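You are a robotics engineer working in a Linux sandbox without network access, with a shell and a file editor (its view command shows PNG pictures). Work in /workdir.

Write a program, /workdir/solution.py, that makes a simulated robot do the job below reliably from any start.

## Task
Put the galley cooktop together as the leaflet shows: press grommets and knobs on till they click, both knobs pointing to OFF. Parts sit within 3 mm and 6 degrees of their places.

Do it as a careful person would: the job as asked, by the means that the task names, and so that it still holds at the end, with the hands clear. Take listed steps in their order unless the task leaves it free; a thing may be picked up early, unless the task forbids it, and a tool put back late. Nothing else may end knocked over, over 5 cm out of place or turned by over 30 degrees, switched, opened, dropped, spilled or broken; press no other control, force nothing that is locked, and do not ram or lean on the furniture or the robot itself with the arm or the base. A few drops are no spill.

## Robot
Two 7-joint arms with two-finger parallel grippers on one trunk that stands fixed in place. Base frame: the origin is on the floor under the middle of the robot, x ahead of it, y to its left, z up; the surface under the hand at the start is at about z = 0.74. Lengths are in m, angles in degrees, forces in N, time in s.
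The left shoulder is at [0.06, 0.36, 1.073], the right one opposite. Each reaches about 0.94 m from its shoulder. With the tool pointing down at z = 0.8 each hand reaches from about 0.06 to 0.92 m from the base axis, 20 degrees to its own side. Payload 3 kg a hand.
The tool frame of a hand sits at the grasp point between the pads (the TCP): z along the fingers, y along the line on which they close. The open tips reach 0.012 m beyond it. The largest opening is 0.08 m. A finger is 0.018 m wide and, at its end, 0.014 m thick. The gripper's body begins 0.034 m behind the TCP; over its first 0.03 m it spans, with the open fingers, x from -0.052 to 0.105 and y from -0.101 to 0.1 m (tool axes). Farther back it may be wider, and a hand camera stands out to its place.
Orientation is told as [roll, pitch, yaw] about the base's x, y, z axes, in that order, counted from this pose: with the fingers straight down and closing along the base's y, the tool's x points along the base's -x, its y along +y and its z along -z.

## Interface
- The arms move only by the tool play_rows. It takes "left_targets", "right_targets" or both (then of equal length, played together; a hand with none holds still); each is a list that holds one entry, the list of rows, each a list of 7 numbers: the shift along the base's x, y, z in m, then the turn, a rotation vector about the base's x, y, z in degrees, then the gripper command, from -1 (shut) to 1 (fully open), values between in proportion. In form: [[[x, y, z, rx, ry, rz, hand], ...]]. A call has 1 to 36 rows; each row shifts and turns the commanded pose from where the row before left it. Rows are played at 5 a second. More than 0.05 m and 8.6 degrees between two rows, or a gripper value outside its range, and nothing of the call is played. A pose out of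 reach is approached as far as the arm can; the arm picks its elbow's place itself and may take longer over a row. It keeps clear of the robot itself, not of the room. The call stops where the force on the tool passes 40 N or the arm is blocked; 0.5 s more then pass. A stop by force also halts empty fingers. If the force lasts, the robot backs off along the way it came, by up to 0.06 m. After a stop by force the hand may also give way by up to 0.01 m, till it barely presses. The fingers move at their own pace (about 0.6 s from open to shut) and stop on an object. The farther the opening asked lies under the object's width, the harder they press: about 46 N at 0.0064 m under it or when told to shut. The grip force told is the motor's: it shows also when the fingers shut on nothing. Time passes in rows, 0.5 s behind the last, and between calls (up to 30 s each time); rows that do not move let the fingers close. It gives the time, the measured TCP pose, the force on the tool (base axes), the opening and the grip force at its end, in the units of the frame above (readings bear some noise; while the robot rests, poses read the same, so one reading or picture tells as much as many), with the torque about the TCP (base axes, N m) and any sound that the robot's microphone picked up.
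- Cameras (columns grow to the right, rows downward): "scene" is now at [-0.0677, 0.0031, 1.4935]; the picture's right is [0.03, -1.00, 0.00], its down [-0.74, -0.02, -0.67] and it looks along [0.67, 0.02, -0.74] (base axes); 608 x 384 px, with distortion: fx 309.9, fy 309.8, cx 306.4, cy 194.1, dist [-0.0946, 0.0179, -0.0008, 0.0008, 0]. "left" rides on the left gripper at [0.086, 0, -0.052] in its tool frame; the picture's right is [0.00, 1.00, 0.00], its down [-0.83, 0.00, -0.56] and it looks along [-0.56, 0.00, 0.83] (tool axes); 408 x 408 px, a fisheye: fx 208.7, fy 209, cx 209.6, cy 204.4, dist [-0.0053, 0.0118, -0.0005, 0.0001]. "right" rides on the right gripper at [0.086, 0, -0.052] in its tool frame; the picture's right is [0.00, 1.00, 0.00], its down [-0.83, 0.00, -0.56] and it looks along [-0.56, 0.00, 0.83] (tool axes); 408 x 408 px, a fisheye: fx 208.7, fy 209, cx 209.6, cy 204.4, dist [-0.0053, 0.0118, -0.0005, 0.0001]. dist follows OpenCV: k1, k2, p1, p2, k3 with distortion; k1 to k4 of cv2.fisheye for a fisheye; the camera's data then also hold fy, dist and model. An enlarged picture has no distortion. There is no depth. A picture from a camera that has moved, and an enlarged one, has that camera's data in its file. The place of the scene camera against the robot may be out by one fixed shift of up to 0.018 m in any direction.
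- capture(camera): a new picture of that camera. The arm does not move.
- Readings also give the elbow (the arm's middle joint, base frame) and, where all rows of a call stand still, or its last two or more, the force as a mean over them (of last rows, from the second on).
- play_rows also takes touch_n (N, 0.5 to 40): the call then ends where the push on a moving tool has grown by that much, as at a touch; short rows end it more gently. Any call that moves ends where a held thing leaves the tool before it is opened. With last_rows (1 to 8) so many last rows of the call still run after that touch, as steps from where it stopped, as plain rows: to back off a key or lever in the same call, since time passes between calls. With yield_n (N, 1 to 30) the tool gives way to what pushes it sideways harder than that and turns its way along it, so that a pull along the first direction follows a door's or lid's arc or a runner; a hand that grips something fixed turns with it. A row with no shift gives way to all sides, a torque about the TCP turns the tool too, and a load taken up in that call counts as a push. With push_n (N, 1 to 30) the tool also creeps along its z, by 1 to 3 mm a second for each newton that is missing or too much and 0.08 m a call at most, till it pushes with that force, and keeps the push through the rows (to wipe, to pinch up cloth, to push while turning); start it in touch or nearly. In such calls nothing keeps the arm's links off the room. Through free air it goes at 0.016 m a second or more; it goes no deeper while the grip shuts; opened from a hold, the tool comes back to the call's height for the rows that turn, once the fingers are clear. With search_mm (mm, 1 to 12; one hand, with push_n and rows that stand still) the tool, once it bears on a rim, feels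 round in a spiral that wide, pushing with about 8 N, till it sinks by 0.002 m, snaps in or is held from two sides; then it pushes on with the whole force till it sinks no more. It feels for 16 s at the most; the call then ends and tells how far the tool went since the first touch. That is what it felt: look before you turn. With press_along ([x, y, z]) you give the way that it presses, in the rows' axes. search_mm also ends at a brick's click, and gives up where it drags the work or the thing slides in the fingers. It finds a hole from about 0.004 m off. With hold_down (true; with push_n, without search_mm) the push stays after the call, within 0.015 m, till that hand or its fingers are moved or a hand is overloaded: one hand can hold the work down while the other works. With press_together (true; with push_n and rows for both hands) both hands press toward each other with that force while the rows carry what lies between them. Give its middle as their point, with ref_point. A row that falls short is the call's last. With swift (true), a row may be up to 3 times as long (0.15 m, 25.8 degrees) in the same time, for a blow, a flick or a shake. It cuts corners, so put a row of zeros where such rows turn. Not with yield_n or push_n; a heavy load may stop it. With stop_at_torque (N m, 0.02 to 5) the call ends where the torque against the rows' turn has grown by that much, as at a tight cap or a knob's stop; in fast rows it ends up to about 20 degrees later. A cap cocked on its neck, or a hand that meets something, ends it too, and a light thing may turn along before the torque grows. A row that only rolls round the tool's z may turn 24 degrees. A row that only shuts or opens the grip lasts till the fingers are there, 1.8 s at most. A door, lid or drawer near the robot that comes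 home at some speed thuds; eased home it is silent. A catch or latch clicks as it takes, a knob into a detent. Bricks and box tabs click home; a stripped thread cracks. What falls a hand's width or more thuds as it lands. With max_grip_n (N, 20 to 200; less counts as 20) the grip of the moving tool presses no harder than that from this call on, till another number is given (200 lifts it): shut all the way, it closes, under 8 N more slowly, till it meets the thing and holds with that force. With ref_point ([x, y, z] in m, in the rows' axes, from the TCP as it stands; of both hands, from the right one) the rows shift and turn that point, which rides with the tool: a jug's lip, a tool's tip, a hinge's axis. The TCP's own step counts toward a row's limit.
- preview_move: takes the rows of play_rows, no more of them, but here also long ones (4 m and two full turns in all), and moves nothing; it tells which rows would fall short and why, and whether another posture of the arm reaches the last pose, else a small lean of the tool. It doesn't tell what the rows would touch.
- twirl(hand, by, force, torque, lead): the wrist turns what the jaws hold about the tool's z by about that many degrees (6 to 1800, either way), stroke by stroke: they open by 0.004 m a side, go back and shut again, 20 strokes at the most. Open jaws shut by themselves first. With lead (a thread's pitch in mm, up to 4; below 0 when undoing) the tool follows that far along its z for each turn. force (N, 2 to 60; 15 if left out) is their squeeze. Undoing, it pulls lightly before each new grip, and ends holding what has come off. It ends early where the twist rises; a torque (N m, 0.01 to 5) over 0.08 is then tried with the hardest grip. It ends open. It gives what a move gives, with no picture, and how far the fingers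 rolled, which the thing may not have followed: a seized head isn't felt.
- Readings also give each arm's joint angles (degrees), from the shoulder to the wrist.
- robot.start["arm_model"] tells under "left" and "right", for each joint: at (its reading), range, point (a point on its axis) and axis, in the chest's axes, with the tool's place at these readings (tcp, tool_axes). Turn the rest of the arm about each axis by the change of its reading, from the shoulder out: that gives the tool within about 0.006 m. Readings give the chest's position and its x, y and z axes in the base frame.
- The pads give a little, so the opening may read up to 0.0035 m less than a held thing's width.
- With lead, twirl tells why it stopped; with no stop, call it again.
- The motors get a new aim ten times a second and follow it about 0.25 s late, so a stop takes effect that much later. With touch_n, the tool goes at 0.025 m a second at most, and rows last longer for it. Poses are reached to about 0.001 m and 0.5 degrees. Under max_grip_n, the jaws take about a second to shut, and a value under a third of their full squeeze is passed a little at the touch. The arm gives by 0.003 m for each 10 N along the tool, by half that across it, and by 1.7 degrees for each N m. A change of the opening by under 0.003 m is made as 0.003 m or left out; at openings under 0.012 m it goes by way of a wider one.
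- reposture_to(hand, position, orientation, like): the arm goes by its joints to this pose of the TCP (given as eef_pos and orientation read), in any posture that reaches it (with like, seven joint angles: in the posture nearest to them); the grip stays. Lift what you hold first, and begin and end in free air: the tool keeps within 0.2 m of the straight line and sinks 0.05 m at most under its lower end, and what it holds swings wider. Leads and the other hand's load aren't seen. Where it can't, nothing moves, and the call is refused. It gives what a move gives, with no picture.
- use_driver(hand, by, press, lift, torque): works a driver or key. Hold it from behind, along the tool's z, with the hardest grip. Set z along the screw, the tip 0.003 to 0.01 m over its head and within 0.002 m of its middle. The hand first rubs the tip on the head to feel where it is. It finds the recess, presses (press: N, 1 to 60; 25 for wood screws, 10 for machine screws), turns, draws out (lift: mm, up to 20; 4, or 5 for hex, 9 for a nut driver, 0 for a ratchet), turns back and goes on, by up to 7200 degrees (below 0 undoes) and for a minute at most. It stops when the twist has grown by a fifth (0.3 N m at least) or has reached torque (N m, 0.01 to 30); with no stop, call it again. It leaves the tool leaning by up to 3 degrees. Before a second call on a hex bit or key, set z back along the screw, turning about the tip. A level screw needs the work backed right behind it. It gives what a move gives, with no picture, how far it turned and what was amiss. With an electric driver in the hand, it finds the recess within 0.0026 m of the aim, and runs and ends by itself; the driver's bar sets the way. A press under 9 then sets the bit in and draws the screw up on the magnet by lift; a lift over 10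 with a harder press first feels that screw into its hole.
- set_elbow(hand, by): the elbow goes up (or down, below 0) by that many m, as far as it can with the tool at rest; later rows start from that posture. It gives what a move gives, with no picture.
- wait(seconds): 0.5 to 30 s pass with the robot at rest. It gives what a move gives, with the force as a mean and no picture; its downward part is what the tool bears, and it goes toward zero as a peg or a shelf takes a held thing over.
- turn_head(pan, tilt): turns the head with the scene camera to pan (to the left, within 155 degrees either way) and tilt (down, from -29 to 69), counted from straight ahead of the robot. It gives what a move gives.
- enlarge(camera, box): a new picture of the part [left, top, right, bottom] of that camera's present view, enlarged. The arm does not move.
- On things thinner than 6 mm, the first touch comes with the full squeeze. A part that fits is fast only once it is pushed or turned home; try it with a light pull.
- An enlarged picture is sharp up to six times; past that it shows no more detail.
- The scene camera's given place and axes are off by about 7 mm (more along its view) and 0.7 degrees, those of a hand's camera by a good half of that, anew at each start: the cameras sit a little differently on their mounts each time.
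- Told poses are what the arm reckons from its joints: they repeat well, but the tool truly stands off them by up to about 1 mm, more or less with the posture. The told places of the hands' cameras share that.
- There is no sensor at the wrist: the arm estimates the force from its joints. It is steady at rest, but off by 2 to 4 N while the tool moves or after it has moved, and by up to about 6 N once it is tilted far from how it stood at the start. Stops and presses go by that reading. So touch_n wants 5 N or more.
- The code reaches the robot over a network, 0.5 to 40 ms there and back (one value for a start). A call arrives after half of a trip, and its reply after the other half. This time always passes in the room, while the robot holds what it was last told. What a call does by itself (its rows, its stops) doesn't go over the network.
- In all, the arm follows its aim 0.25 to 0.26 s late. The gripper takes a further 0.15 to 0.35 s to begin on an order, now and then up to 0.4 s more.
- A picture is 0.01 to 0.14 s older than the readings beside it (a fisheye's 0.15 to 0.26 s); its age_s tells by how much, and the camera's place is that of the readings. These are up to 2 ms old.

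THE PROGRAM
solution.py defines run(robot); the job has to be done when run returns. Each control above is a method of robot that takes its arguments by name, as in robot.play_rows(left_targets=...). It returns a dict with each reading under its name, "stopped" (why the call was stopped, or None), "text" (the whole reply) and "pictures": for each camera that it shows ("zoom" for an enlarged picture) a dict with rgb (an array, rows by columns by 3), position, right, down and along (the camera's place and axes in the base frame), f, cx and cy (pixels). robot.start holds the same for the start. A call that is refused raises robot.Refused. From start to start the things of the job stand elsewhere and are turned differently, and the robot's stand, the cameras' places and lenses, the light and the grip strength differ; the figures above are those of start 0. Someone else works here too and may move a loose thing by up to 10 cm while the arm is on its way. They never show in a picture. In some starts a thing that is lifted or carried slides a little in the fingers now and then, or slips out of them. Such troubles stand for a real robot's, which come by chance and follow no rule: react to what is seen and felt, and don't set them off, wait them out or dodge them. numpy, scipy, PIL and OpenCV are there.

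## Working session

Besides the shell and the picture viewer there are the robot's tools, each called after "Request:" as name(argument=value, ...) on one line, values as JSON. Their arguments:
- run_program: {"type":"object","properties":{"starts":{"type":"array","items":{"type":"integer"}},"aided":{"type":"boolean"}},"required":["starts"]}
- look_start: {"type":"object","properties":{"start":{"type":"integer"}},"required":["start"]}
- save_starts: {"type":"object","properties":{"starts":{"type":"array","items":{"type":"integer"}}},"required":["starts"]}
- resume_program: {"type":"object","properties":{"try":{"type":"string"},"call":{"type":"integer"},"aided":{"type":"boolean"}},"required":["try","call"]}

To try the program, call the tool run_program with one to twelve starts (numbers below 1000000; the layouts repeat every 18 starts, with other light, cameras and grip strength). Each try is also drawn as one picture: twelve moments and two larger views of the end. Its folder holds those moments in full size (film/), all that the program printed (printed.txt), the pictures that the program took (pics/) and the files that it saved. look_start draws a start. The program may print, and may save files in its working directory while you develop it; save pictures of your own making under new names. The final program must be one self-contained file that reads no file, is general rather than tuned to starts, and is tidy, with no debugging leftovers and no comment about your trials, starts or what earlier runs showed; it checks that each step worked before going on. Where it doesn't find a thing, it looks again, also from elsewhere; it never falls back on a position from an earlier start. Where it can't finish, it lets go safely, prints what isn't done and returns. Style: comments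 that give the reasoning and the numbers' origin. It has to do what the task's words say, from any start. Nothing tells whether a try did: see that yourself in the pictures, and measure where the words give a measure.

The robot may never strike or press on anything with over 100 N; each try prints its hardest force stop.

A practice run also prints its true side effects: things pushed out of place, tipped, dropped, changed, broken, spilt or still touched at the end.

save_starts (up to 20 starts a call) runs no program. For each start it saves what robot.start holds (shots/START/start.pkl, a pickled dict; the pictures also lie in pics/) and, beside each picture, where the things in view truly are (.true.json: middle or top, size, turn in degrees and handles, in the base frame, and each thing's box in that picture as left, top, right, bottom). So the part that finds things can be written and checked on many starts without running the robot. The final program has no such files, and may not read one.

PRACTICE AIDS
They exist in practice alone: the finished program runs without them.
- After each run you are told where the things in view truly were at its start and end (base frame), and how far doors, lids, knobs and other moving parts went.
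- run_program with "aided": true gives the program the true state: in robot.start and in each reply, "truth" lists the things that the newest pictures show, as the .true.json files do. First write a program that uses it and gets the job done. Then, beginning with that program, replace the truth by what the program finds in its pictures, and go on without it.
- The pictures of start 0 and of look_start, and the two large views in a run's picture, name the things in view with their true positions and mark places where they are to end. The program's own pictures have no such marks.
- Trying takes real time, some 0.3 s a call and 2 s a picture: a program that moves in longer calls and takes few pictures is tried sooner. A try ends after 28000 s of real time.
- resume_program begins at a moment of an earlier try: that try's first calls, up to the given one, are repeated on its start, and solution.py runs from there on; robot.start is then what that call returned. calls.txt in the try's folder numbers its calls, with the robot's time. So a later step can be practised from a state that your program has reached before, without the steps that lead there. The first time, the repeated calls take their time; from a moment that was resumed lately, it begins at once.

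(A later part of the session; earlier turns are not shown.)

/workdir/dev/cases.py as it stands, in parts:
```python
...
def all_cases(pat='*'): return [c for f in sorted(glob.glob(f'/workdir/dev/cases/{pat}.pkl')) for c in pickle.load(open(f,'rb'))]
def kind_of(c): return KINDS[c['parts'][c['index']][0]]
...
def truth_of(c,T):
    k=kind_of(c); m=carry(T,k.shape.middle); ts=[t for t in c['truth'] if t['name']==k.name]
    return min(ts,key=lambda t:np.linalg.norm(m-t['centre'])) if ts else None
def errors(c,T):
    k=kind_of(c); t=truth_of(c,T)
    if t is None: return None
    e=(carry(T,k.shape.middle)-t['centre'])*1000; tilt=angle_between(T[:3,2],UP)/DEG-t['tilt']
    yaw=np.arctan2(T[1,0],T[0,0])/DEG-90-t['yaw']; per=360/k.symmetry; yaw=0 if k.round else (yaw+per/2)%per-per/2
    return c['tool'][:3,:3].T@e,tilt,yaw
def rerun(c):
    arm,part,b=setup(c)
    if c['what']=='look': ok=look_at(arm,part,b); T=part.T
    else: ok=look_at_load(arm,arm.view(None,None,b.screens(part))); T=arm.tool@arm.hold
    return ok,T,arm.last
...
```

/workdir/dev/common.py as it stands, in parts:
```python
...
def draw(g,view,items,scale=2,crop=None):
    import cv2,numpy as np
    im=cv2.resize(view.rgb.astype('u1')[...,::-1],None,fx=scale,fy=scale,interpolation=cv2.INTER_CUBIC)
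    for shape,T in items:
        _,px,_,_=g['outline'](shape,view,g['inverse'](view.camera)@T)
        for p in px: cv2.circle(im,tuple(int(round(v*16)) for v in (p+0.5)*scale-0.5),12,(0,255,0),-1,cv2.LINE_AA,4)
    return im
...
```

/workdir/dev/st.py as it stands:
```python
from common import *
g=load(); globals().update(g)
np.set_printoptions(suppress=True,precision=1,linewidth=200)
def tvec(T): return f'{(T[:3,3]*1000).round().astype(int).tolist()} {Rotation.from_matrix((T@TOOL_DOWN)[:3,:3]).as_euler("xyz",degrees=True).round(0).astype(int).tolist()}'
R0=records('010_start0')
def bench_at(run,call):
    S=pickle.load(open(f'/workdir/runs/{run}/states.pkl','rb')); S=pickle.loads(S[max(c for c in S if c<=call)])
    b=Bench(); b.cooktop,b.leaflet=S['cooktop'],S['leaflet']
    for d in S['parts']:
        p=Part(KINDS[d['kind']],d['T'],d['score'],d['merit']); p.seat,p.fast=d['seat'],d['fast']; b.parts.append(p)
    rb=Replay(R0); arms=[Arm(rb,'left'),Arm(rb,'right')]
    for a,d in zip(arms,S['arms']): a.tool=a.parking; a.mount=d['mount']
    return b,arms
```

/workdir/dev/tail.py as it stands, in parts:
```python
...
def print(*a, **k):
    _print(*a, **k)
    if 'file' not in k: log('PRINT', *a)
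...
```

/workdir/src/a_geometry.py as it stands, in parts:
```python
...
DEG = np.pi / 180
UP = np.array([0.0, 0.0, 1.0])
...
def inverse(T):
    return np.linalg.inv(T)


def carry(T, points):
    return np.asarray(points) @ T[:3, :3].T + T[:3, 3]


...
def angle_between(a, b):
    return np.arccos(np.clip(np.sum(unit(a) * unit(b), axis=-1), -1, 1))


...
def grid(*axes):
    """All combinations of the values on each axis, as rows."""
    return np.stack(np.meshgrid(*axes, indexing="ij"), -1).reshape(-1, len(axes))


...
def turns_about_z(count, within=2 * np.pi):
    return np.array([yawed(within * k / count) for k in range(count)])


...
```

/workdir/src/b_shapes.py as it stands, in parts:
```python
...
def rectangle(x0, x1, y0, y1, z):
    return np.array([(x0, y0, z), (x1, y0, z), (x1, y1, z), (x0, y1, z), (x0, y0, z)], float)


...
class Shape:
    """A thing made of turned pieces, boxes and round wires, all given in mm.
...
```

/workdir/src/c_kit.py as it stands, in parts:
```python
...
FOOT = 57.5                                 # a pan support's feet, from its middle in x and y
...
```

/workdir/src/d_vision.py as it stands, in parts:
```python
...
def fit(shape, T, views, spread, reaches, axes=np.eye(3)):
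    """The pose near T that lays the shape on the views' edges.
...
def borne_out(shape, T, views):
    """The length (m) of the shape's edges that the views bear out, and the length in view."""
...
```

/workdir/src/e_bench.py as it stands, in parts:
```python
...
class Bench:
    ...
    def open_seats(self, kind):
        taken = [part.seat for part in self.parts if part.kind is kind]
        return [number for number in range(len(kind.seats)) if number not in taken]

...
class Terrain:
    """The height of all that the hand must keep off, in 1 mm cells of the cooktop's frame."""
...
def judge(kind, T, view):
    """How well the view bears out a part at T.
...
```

```bash
cd /workdir/dev; export OMP_NUM_THREADS=1; python - <<'E'
from st import *
b,arms=bench_at('014_start48',85)
p=[p for p in b.parts if p.kind.name=='grommet' and p.seat is None][0]
ter=Terrain(b,[q for q in b.parts if q is not p]); print(b.open_seats(p.kind))
pf=g['plan_for']; depth=[0]
def pf2(part,*a,**k):
    depth[0]+=1; t=time.time(); print('  '*depth[0],'>',(carry(inverse(b.cooktop),part.middle)*1000).round(),round(angle_between(part.T[:3,2],UP)/DEG)); r=pf(part,*a,**k); print('  '*depth[0],'<',r and r.cost,round(time.time()-t,1)); depth[0]-=1; return r
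g['plan_for']=pf2
pf2(p,arms,b,ter)
E
```

```text
[0]
   > [ -28. -439.  -47.] 180
     > [-60.  -0.  12.] 110
     < None 0.5
     > [-90.   0.  12.] 110
     < None 0.5
     > [-60.  30.  12.] 110
     < None 0.4
     > [ 90. -60.  12.] 110
     < None 0.3
     > [ 90. -90.  12.] 110
     < None 0.3
     > [-120. -240.  -36.] 110
     < None 0.4
     > [  60. -300.  -36.] 110
     < None 0.2
     > [  90. -330.  -36.] 110
     < None 0.2
     > [ 120. -210.  -36.] 110
     < None 0.2
     > [-60.   0.   9.] 180
       > [-60.  -0.  12.] 110
       < None 0.5
       > [-90.   0.  12.] 110
       < None 0.5
       > [-60.  30.  12.] 110
       < None 0.4
       > [90. 60. 12.] 110
       < None 0.3
       > [ 90. 120.  12.] 110
       < None 0.2
       > [ 90. -60.  12.] 110
       < None 0.4
       > [  60. -300.  -36.] 110
       < None 0.2
       > [  90. -330.  -36.] 110
       < None 0.2
       > [ 90. 390. -36.] 110
       < None 0.3
     < None 3.9
     > [-60.  30.   9.] 180
       > [-60.  -0.  12.] 110
       < None 0.5
       > [-90.   0.  12.] 110
       < None 0.6
       > [-60.  30.  12.] 110
       < None 0.4
       > [90. 60. 12.] 110
       < None 0.3
       > [ 90. 120.  12.] 110
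       < None 0.3
       > [ 90. -60.  12.] 110
       < None 0.4
       > [ 90. 390. -36.] 110
       < None 0.2
       > [ 60. 390. -36.] 110
       < None 0.3
       > [ 30. 390. -36.] 110
       < None 0.3
     < None 3.9
     > [-90.   0.   9.] 180
       > [-60.  -0.  12.] 110
       < None 0.5
       > [-90.   0.  12.] 110
       < None 0.5
       > [-60.  30.  12.] 110
       < None 0.4
       > [ 90. -60.  12.] 110
       < None 0.4
       > [ 90. -90.  12.] 110
       < None 0.4
       > [90. 60. 12.] 110
       < None 0.4
       > [  60. -300.  -36.] 110
       < None 0.3
       > [  90. -330.  -36.] 110
       < None 0.2
       > [ 90. 390. -36.] 110
       < None 0.3
     < None 4.1
     > [ -30. -120.    9.] 180
       > [-60.  -0.  12.] 110
       < None 0.5
       > [-90.   0.  12.] 110
       < None 0.5
       > [-60.  30.  12.] 110
       < None 0.4
       > [ 90. -60.  12.] 110
       < None 0.4
       > [ 90. -90.  12.] 110
       < None 0.4
       > [-120. -240.  -36.] 110
       < None 0.4
       > [  60. -300.  -36.] 110
       < None 0.2
       > [  90. -330.  -36.] 110
       < None 0.2
       > [ 120. -210.  -36.] 110
       < None 0.2
     < None 4.1
     > [   0. -120.    9.] 180
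       > [-60.  -0.  12.] 110
       < None 0.5
       > [-90.   0.  12.] 110
       < None 0.5
       > [-60.  30.  12.] 110
       < None 0.4
       > [ 90. -60.  12.] 110
       < None 0.4
       > [ 90. -90.  12.] 110
       < None 0.4
       > [-120. -240.  -36.] 110
       < None 0.4
       > [  60. -300.  -36.] 110
       < None 0.2
       > [  90. -330.  -36.] 110
       < None 0.2
       > [ 120. -210.  -36.] 110
       < None 0.2
     < None 3.9
     > [-90. 120.   9.] 180
       > [-60.  -0.  12.] 110
       < None 0.5
       > [-60.  -0.  12.] 110
       < None 0.4
       > [-90.   0.  12.] 110
       < None 0.5
       > [ 90. -60.  12.] 110
       < None 0.4
       > [ 90. -90.  12.] 110
       < None 0.4
       > [90. 60. 12.] 110
       < None 0.3
       > [  60. -300.  -36.] 110
       < None 0.3
       > [  90. -330.  -36.] 110
       < None 0.2
       > [ 30. 390. -36.] 110
       < None 0.3
     < None 4.1
     > [-120. -240.  -39.] 180
       > [-90. 120.  12.] 110
       < None 0.5
       > [ -30. -120.   12.] 110
       < None 0.6
       > [ -60. -120.   12.] 110
       < None 0.4
     < None 2.2
     > [-120. -270.  -39.] 180
       > [-90. 120.  12.] 110
       < None 0.5
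       > [ -90. -120.   12.] 110
       < None 0.7
       > [ -30. -120.   12.] 110
       < None 0.6
     < None 2.3
     > [  90. -210.  -39.] 180
       > [-90. 120.  12.] 110
       < None 0.5
       > [ -30. -120.   12.] 110
       < None 0.6
       > [ -60. -120.   12.] 110
       < None 0.4
     < None 1.9
     > [  60. -300.  -39.] 180
       > [-90. 120.  12.] 110
       < None 0.5
       > [ -30. -120.   12.] 110
       < None 0.6
       > [ -60. -120.   12.] 110
       < None 0.4
     < None 1.9
     > [  60. -330.  -39.] 180
       > [-90. 120.  12.] 110
       < None 0.6
       > [ -30. -120.   12.] 110
       < None 0.6
       > [ -60. -120.   12.] 110
       < None 0.5
     < None 2.0
     > [  90. -330.  -39.] 180
       > [-90. 120.  12.] 110
       < None 0.6
       > [ -30. -120.   12.] 110
       < None 0.6
       > [ -60. -120.   12.] 110
       < None 0.4
     < None 2.0
   < None 40.3
```

```bash
cd /workdir/dev; export OMP_NUM_THREADS=1; cat > sup.py <<'E'
from cases import *
C=[c for c in all_cases() if kind_of(c).name=='pan support' and c['what']!='drift' and c['run']!='014_start36']
ims=[]
for c in C:
    ok,T,v=rerun(c); e=errors(c,T); s=judge(kind_of(c),T,v)[0]
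    print(c['run'],c['call'],c['what'],ok,f'{s:.2f}',e and (e[0],round(e[1],1),round(e[2],1)), truth_of(c,T)['size'] if 'size' in truth_of(c,T) else '')
    ims.append(draw(g,v,[(kind_of(c).shape,T)],2))
mos(ims[:3]+ims[6:9],'m.png',3)
E
python sup.py
```

```text
013_start20 197 look True -1.05 (array([ 2.7,  0. , -0.8]), np.float64(0.3), np.float64(0.4)) [0.122, 0.122, 0.047]
013_start20 204 load True 0.76 (array([0.5, 0.2, 1.5]), np.float64(-0.5), np.float64(-0.3)) [0.122, 0.122, 0.047]
013_start20 210 look True -1.08 (array([ 2.7, -0. ,  0.2]), np.float64(0.2), np.float64(0.1)) [0.122, 0.122, 0.047]
013_start20 214 look True -0.74 (array([ 2.7,  1. , -0.8]), np.float64(0.1), np.float64(-0.3)) [0.122, 0.122, 0.047]
013_start20 221 load True 0.57 (array([1.4, 1.2, 1.1]), np.float64(0.5), np.float64(0.0)) [0.122, 0.122, 0.047]
013_start20 227 look True -0.97 (array([2.7, 1.3, 0.2]), np.float64(0.3), np.float64(-0.3)) [0.122, 0.122, 0.047]
014_start39 228 look True -0.23 (array([ 3.3, -0.4,  0.2]), np.float64(0.6), np.float64(-0.2)) [0.122, 0.122, 0.047]
014_start39 232 look True -0.10 (array([ 1.2, -0.7,  0. ]), np.float64(0.4), np.float64(-0.2)) [0.122, 0.122, 0.047]
014_start39 239 load True 0.67 (array([1.1, 0.9, 1. ]), np.float64(0.1), np.float64(0.2)) [0.122, 0.122, 0.047]
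014_start39 246 look True -0.36 (array([1.5, 0.5, 0.3]), np.float64(0.1), np.float64(-0.1)) [0.122, 0.122, 0.047]
014_start39 250 look True -0.30 (array([ 2.9, -0.1, -0.6]), np.float64(0.2), np.float64(0.1)) [0.122, 0.122, 0.047]
014_start39 257 load True 0.67 (array([ 0.4, -0.2,  0.8]), np.float64(-0.5), np.float64(-0.1)) [0.122, 0.122, 0.047]
014_start39 263 look True -0.46 (array([ 1.2, -0.3,  0.4]), np.float64(0.1), np.float64(-0.2)) [0.122, 0.122, 0.047]
014_start41 256 look True -1.21 (array([ 4.3, -0.5, -0.7]), np.float64(0.4), np.float64(0.6)) [0.122, 0.122, 0.047]
014_start41 263 load True 0.91 (array([ 0.8, -0.3,  1.3]), np.float64(-0.3), np.float64(0.4)) [0.122, 0.122, 0.047]
014_start41 269 look True -1.22 (array([ 2.4, -0.2,  0.1]), np.float64(0.4), np.float64(0.3)) [0.122, 0.122, 0.047]
014_start41 273 look True -0.52 (array([ 3.3, -0.9, -1.5]), np.float64(0.7), np.float64(0.3)) [0.122, 0.122, 0.047]
014_start41 280 load True 0.60 (array([1.3, 0.9, 1.6]), np.float64(-0.5), np.float64(0.1)) [0.122, 0.122, 0.047]
014_start41 286 look True -1.30 (array([3.1, 1.2, 0.2]), np.float64(0.4), np.float64(0.1)) [0.122, 0.122, 0.047]
014_start45 266 look True 0.13 (array([ 1.2,  1.4, -0.1]), np.float64(0.4), np.float64(-0.0)) [0.122, 0.122, 0.047]
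014_start45 273 load True 0.96 (array([0.7, 0.3, 1.5]), np.float64(-0.5), np.float64(-0.0)) [0.122, 0.122, 0.047]
014_start45 279 look True -0.33 (array([ 1.7, -0.2,  0.5]), np.float64(0.1), np.float64(0.1)) [0.122, 0.122, 0.047]
014_start45 283 look True -0.49 (array([ 1.7,  1. , -0.5]), np.float64(0.2), np.float64(0.5)) [0.122, 0.122, 0.047]
014_start45 290 load True 0.85 (array([-1. , -0.7,  0.8]), np.float64(0.1), np.float64(0.4)) [0.122, 0.122, 0.047]
014_start45 296 look True 0.08 (array([ 0.3, -0.4,  0.4]), np.float64(0.1), np.float64(-0.0)) [0.122, 0.122, 0.047]
014_start53 272 look True -0.78 (array([ 2. ,  1.2, -1. ]), np.float64(0.2), np.float64(0.3)) [0.122, 0.122, 0.047]
014_start53 279 load True 1.04 (array([ 0.4, -0.9,  1.4]), np.float64(0.2), np.float64(-0.4)) [0.122, 0.122, 0.047]
014_start53 285 look True -1.02 (array([ 2. , -1.1,  0. ]), np.float64(0.3), np.float64(0.2)) [0.122, 0.122, 0.047]
014_start53 289 look True -0.95 (array([ 2.4,  0.4, -0.3]), np.float64(0.1), np.float64(-0.1)) [0.122, 0.122, 0.047]
014_start53 293 look True -0.83 (array([-0.1, -0.4, -1. ]), np.float64(0.1), np.float64(-0.2)) [0.122, 0.122, 0.047]
014_start53 300 load True 1.26 (array([0.4, 0.2, 2.5]), np.float64(0.7), np.float64(-0.1)) [0.122, 0.122, 0.047]
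014_start53 306 look True -0.87 (array([2.2, 0.4, 0.4]), np.float64(0.3), np.float64(0.1)) [0.122, 0.122, 0.047]
```

View /workdir/dev/m.png

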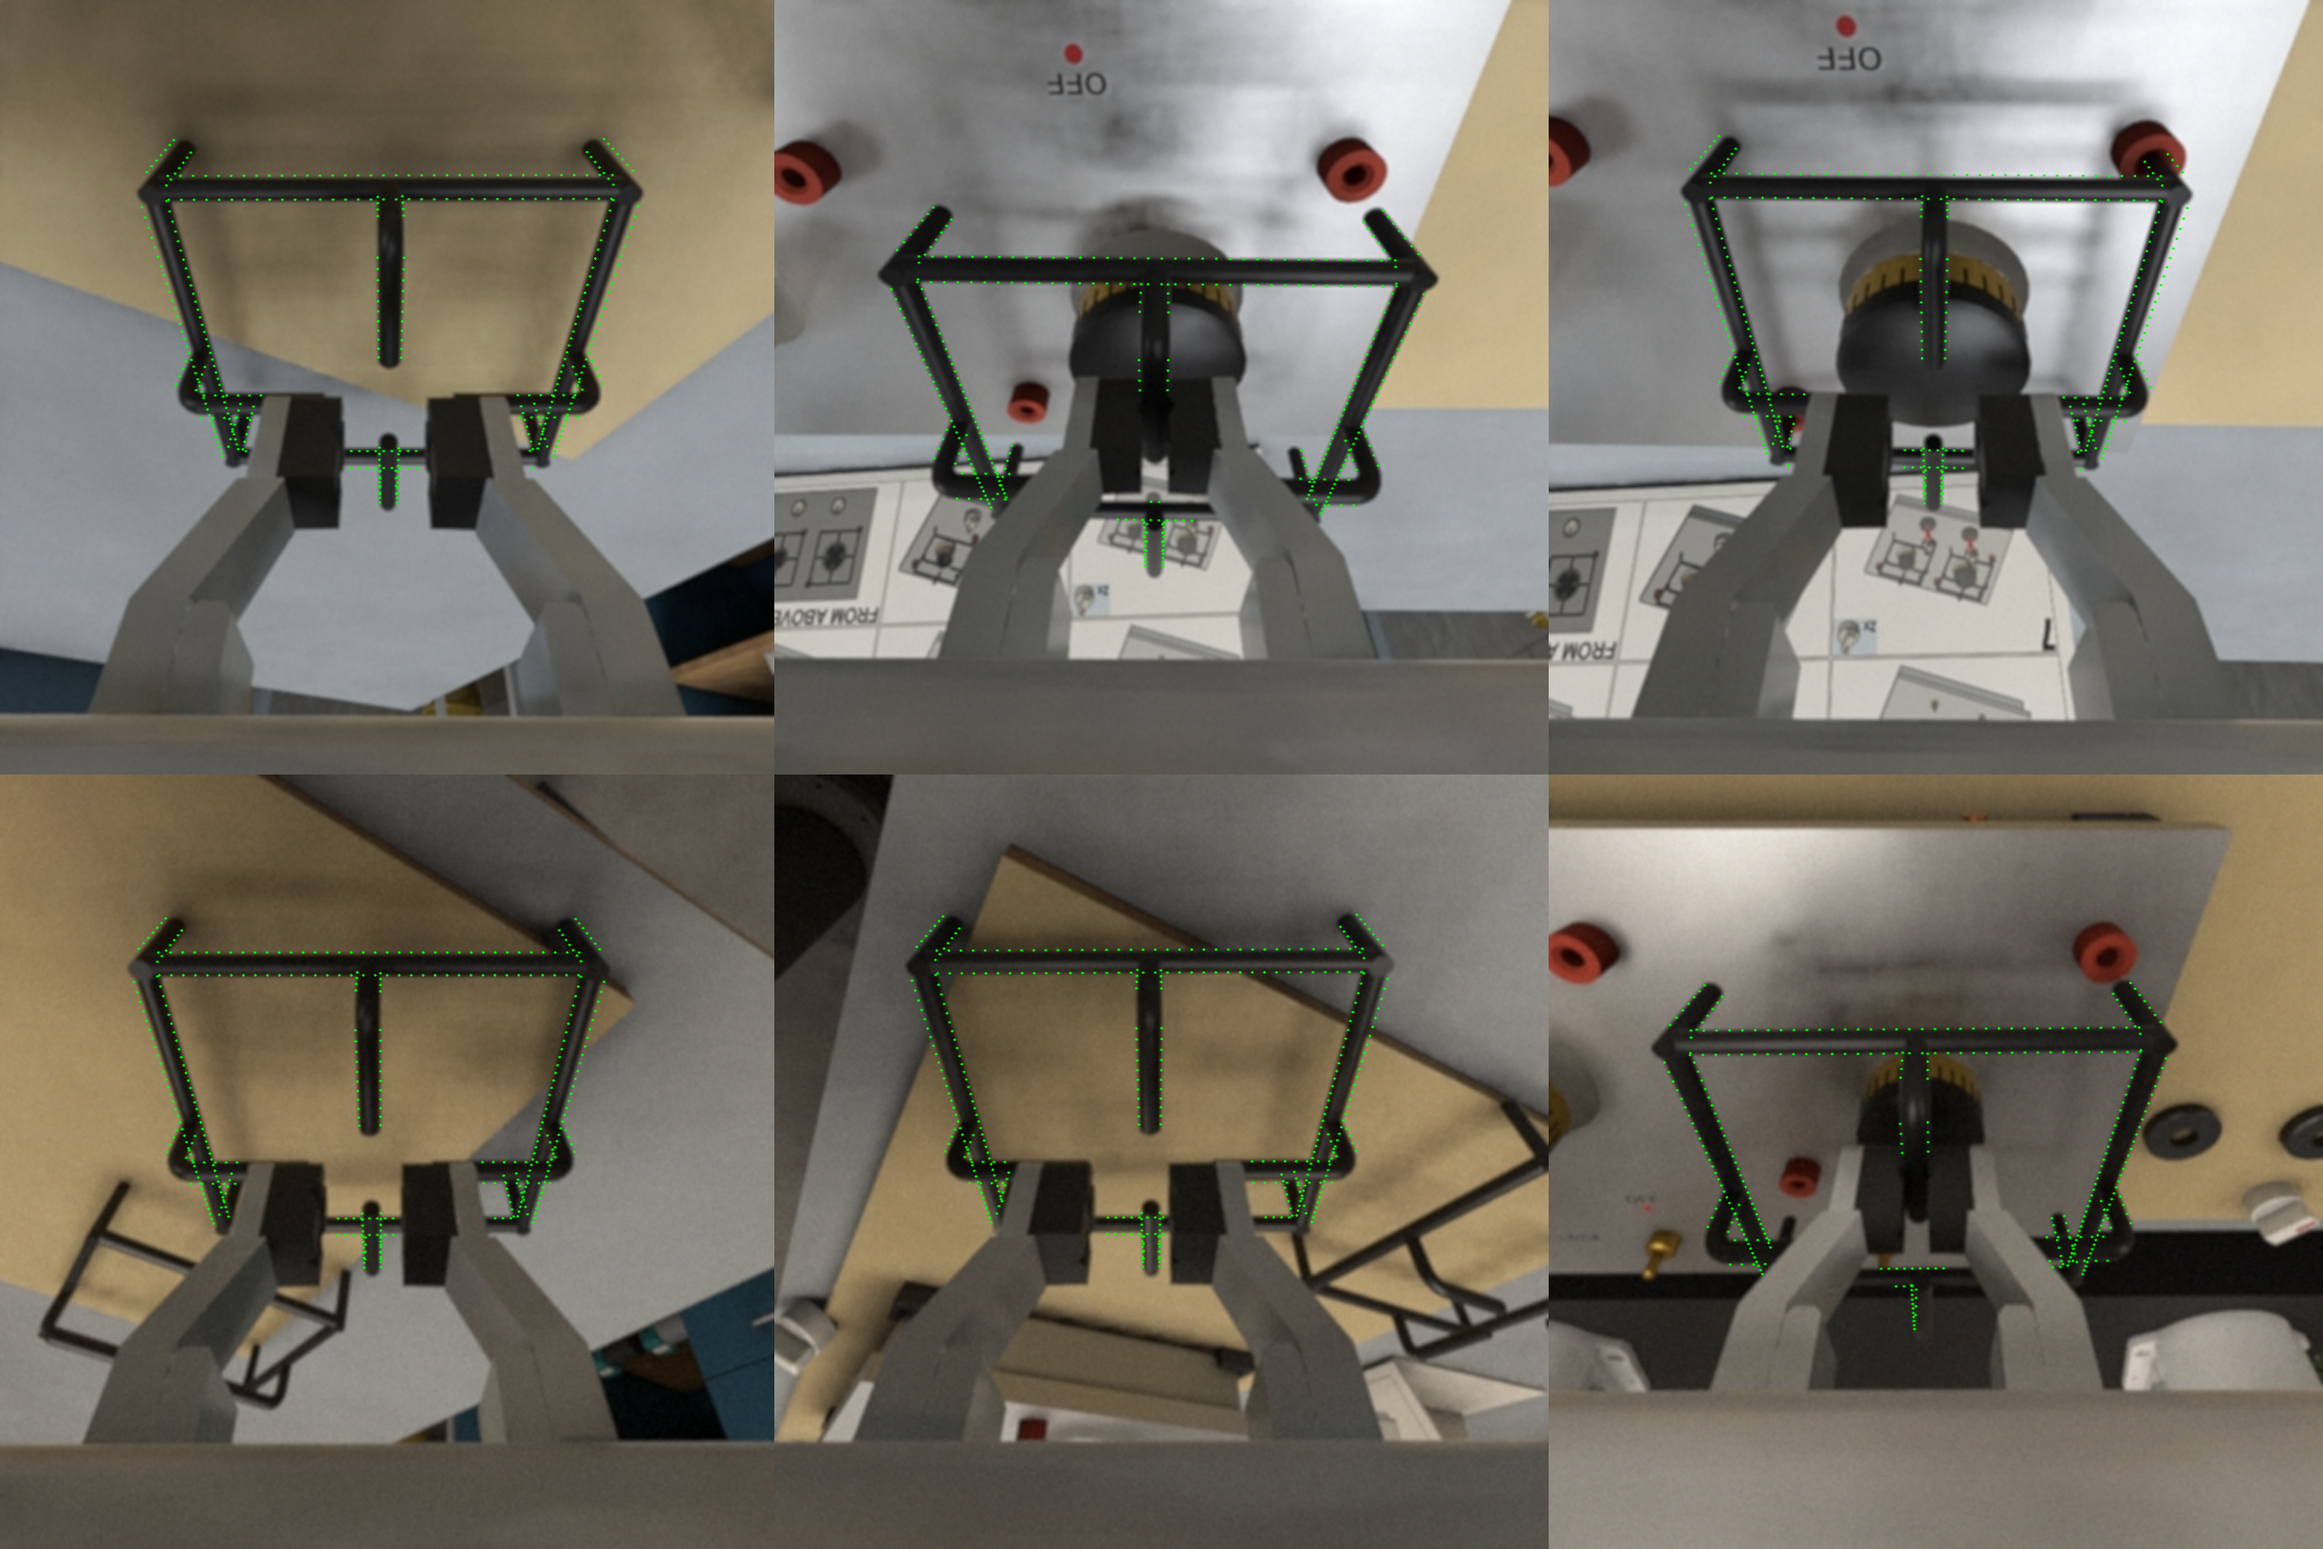

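```bash
cd /workdir/dev; export OMP_NUM_THREADS=1; cat > dims2.py <<'E'
from cases import *
which=sys.argv[1]
def support(zf,zt,rf,rw,xt,xu,rt,z0):
    q=[((FOOT,FOOT,z0),(FOOT,FOOT,zf-3),rf),((FOOT,3-FOOT,zf),(FOOT,FOOT-3,zf),rw),((xu,0,zf+3),(xu,0,zt-5),rt),((xu-5,0,zt),(xt,0,zt),rt)]
    return Shape(3,wires=[(carry(t,a),carry(t,b),r) for t in turns_about_z(4) for a,b,r in q])
def knobs(L,W,H,h,c,s0,s1,sw,sz):
    fin=[rectangle(-L,L,-W,W,H),rectangle(s0,s1,-sw,sw,sz),*[[(x,y,h+1),(x,y,H)] for x,y in grid((-L,L),(-W,W))]]
    return Shape(1.5,[(0,0,[(0,17),(h-c,17),(h,17-c)],None)],[((-L,-W,12),(L,W,H))],lines=fin)
make,p,name={'s':(support,[25,44,2.7,2.85,18,57.5,2.85,0],'pan support'),'k':(knobs,[14.8,5.7,26,13,1,3.2,14.6,1.6,26],'knob')}[which]
C=[c for c in all_cases() if kind_of(c).name==name and c['what']!='drift' and c['run']!='014_start36' and not (name=='knob' and c['run']=='014_start45' and c['call']>340)]
D=[]
for c in C[::2 if which=='s' else 1]:
    ok,T,v=rerun(c); D.append([c,fit(make(*p),T,[v],[4,4,4,2,2,2],[3,2,2,1,1]),v])
def score(p,keep=False):
    sh=make(*p); s=0
    for d in D:
        T=fit(sh,d[1],[d[2]],[2,2,2,2,2,2],[1.2,1,.7]); f,t=borne_out(sh,T,[d[2]]); s+=f/t
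        if keep: d[1]=T
    return s/len(D)
p=np.array(p,float); best=score(p,True); print(best)
for step in (.8,.4,.4,.2):
    for i in range(len(p)):
        if which=='s' and i in(4,7): continue
        for sgn in (1,-1):
            moved=False
            while True:
                q=p.copy(); q[i]+=sgn*step*(.4 if p[i]<4 else 1); s=score(q)
                if s>best+1e-3: p,best,moved=q,s,True
                else: break
            if moved: break
    best=score(p,True); print(np.round(p,2).tolist(),best,flush=True)
for what in('look','load'):
    E=np.array([[*(d[0]['tool'][:3,:3]@errors(d[0],d[1])[0]),*errors(d[0],d[1])[0],*errors(d[0],d[1])[1:]] for d in D if d[0]['what']==what]); print(what,E.mean(0),E.std(0))
mos([draw(g,d[2],[(make(*p),d[1])],2) for d in D[:6]],f'm{which}.png',3)
E
(timeout 560 python dims2.py s > s.txt 2>&1 &  timeout 560 python dims2.py k > k.txt 2>&1; wait); cat s.txt k.txt
```

```text
0.739433071381686
[25.0, 44.0, 2.7, 2.85, 18.0, 57.5, 2.53, 0.0] 0.7459647978535674
[25.0, 44.0, 2.7, 2.85, 18.0, 57.9, 2.53, 0.0] 0.7497319167777626
[25.0, 44.0, 2.7, 2.85, 18.0, 57.9, 2.53, 0.0] 0.7496880073980973
[25.0, 44.0, 2.7, 2.77, 18.0, 57.9, 2.61, 0.0] 0.7528928177409305
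look [-0.6 -0.1 -1.4  0.9  0.1  1.4  0.3  0.1] [1.  0.8 0.7 0.9 0.6 0.7 0.2 0.2]
load [ 0.5  0.2 -1.5  0.8  0.3  1.5  0.1 -0. ] [0.6 1.  0.4 0.4 0.8 0.5 0.4 0.3]
0.6276907414824634
[15.6, 4.9, 26.0, 13.0, 1.0, 1.92, 14.6, 1.6, 26.0] 0.6500107649249595
[15.6, 4.9, 25.6, 13.0, 1.0, 1.92, 14.6, 1.6, 26.0] 0.6564869525635
[15.6, 5.7, 24.8, 13.0, 1.0, 1.92, 14.6, 1.6, 26.0] 0.6900530717249077
[15.6, 5.9, 24.8, 13.0, 1.0, 1.92, 14.6, 1.68, 26.0] 0.6991908935070461
look [ 0.6  0.4  0.7 -0.3  0.5 -0.6  0.2 -0.6] [0.8 1.2 0.5 1.1 1.  0.6 0.2 2.5]
load [ 0.6  0.   0.7  0.2  0.3 -0.7  0.3 -0.1] [0.8 1.2 0.6 1.2 0.9 0.7 0.4 0.9]
```

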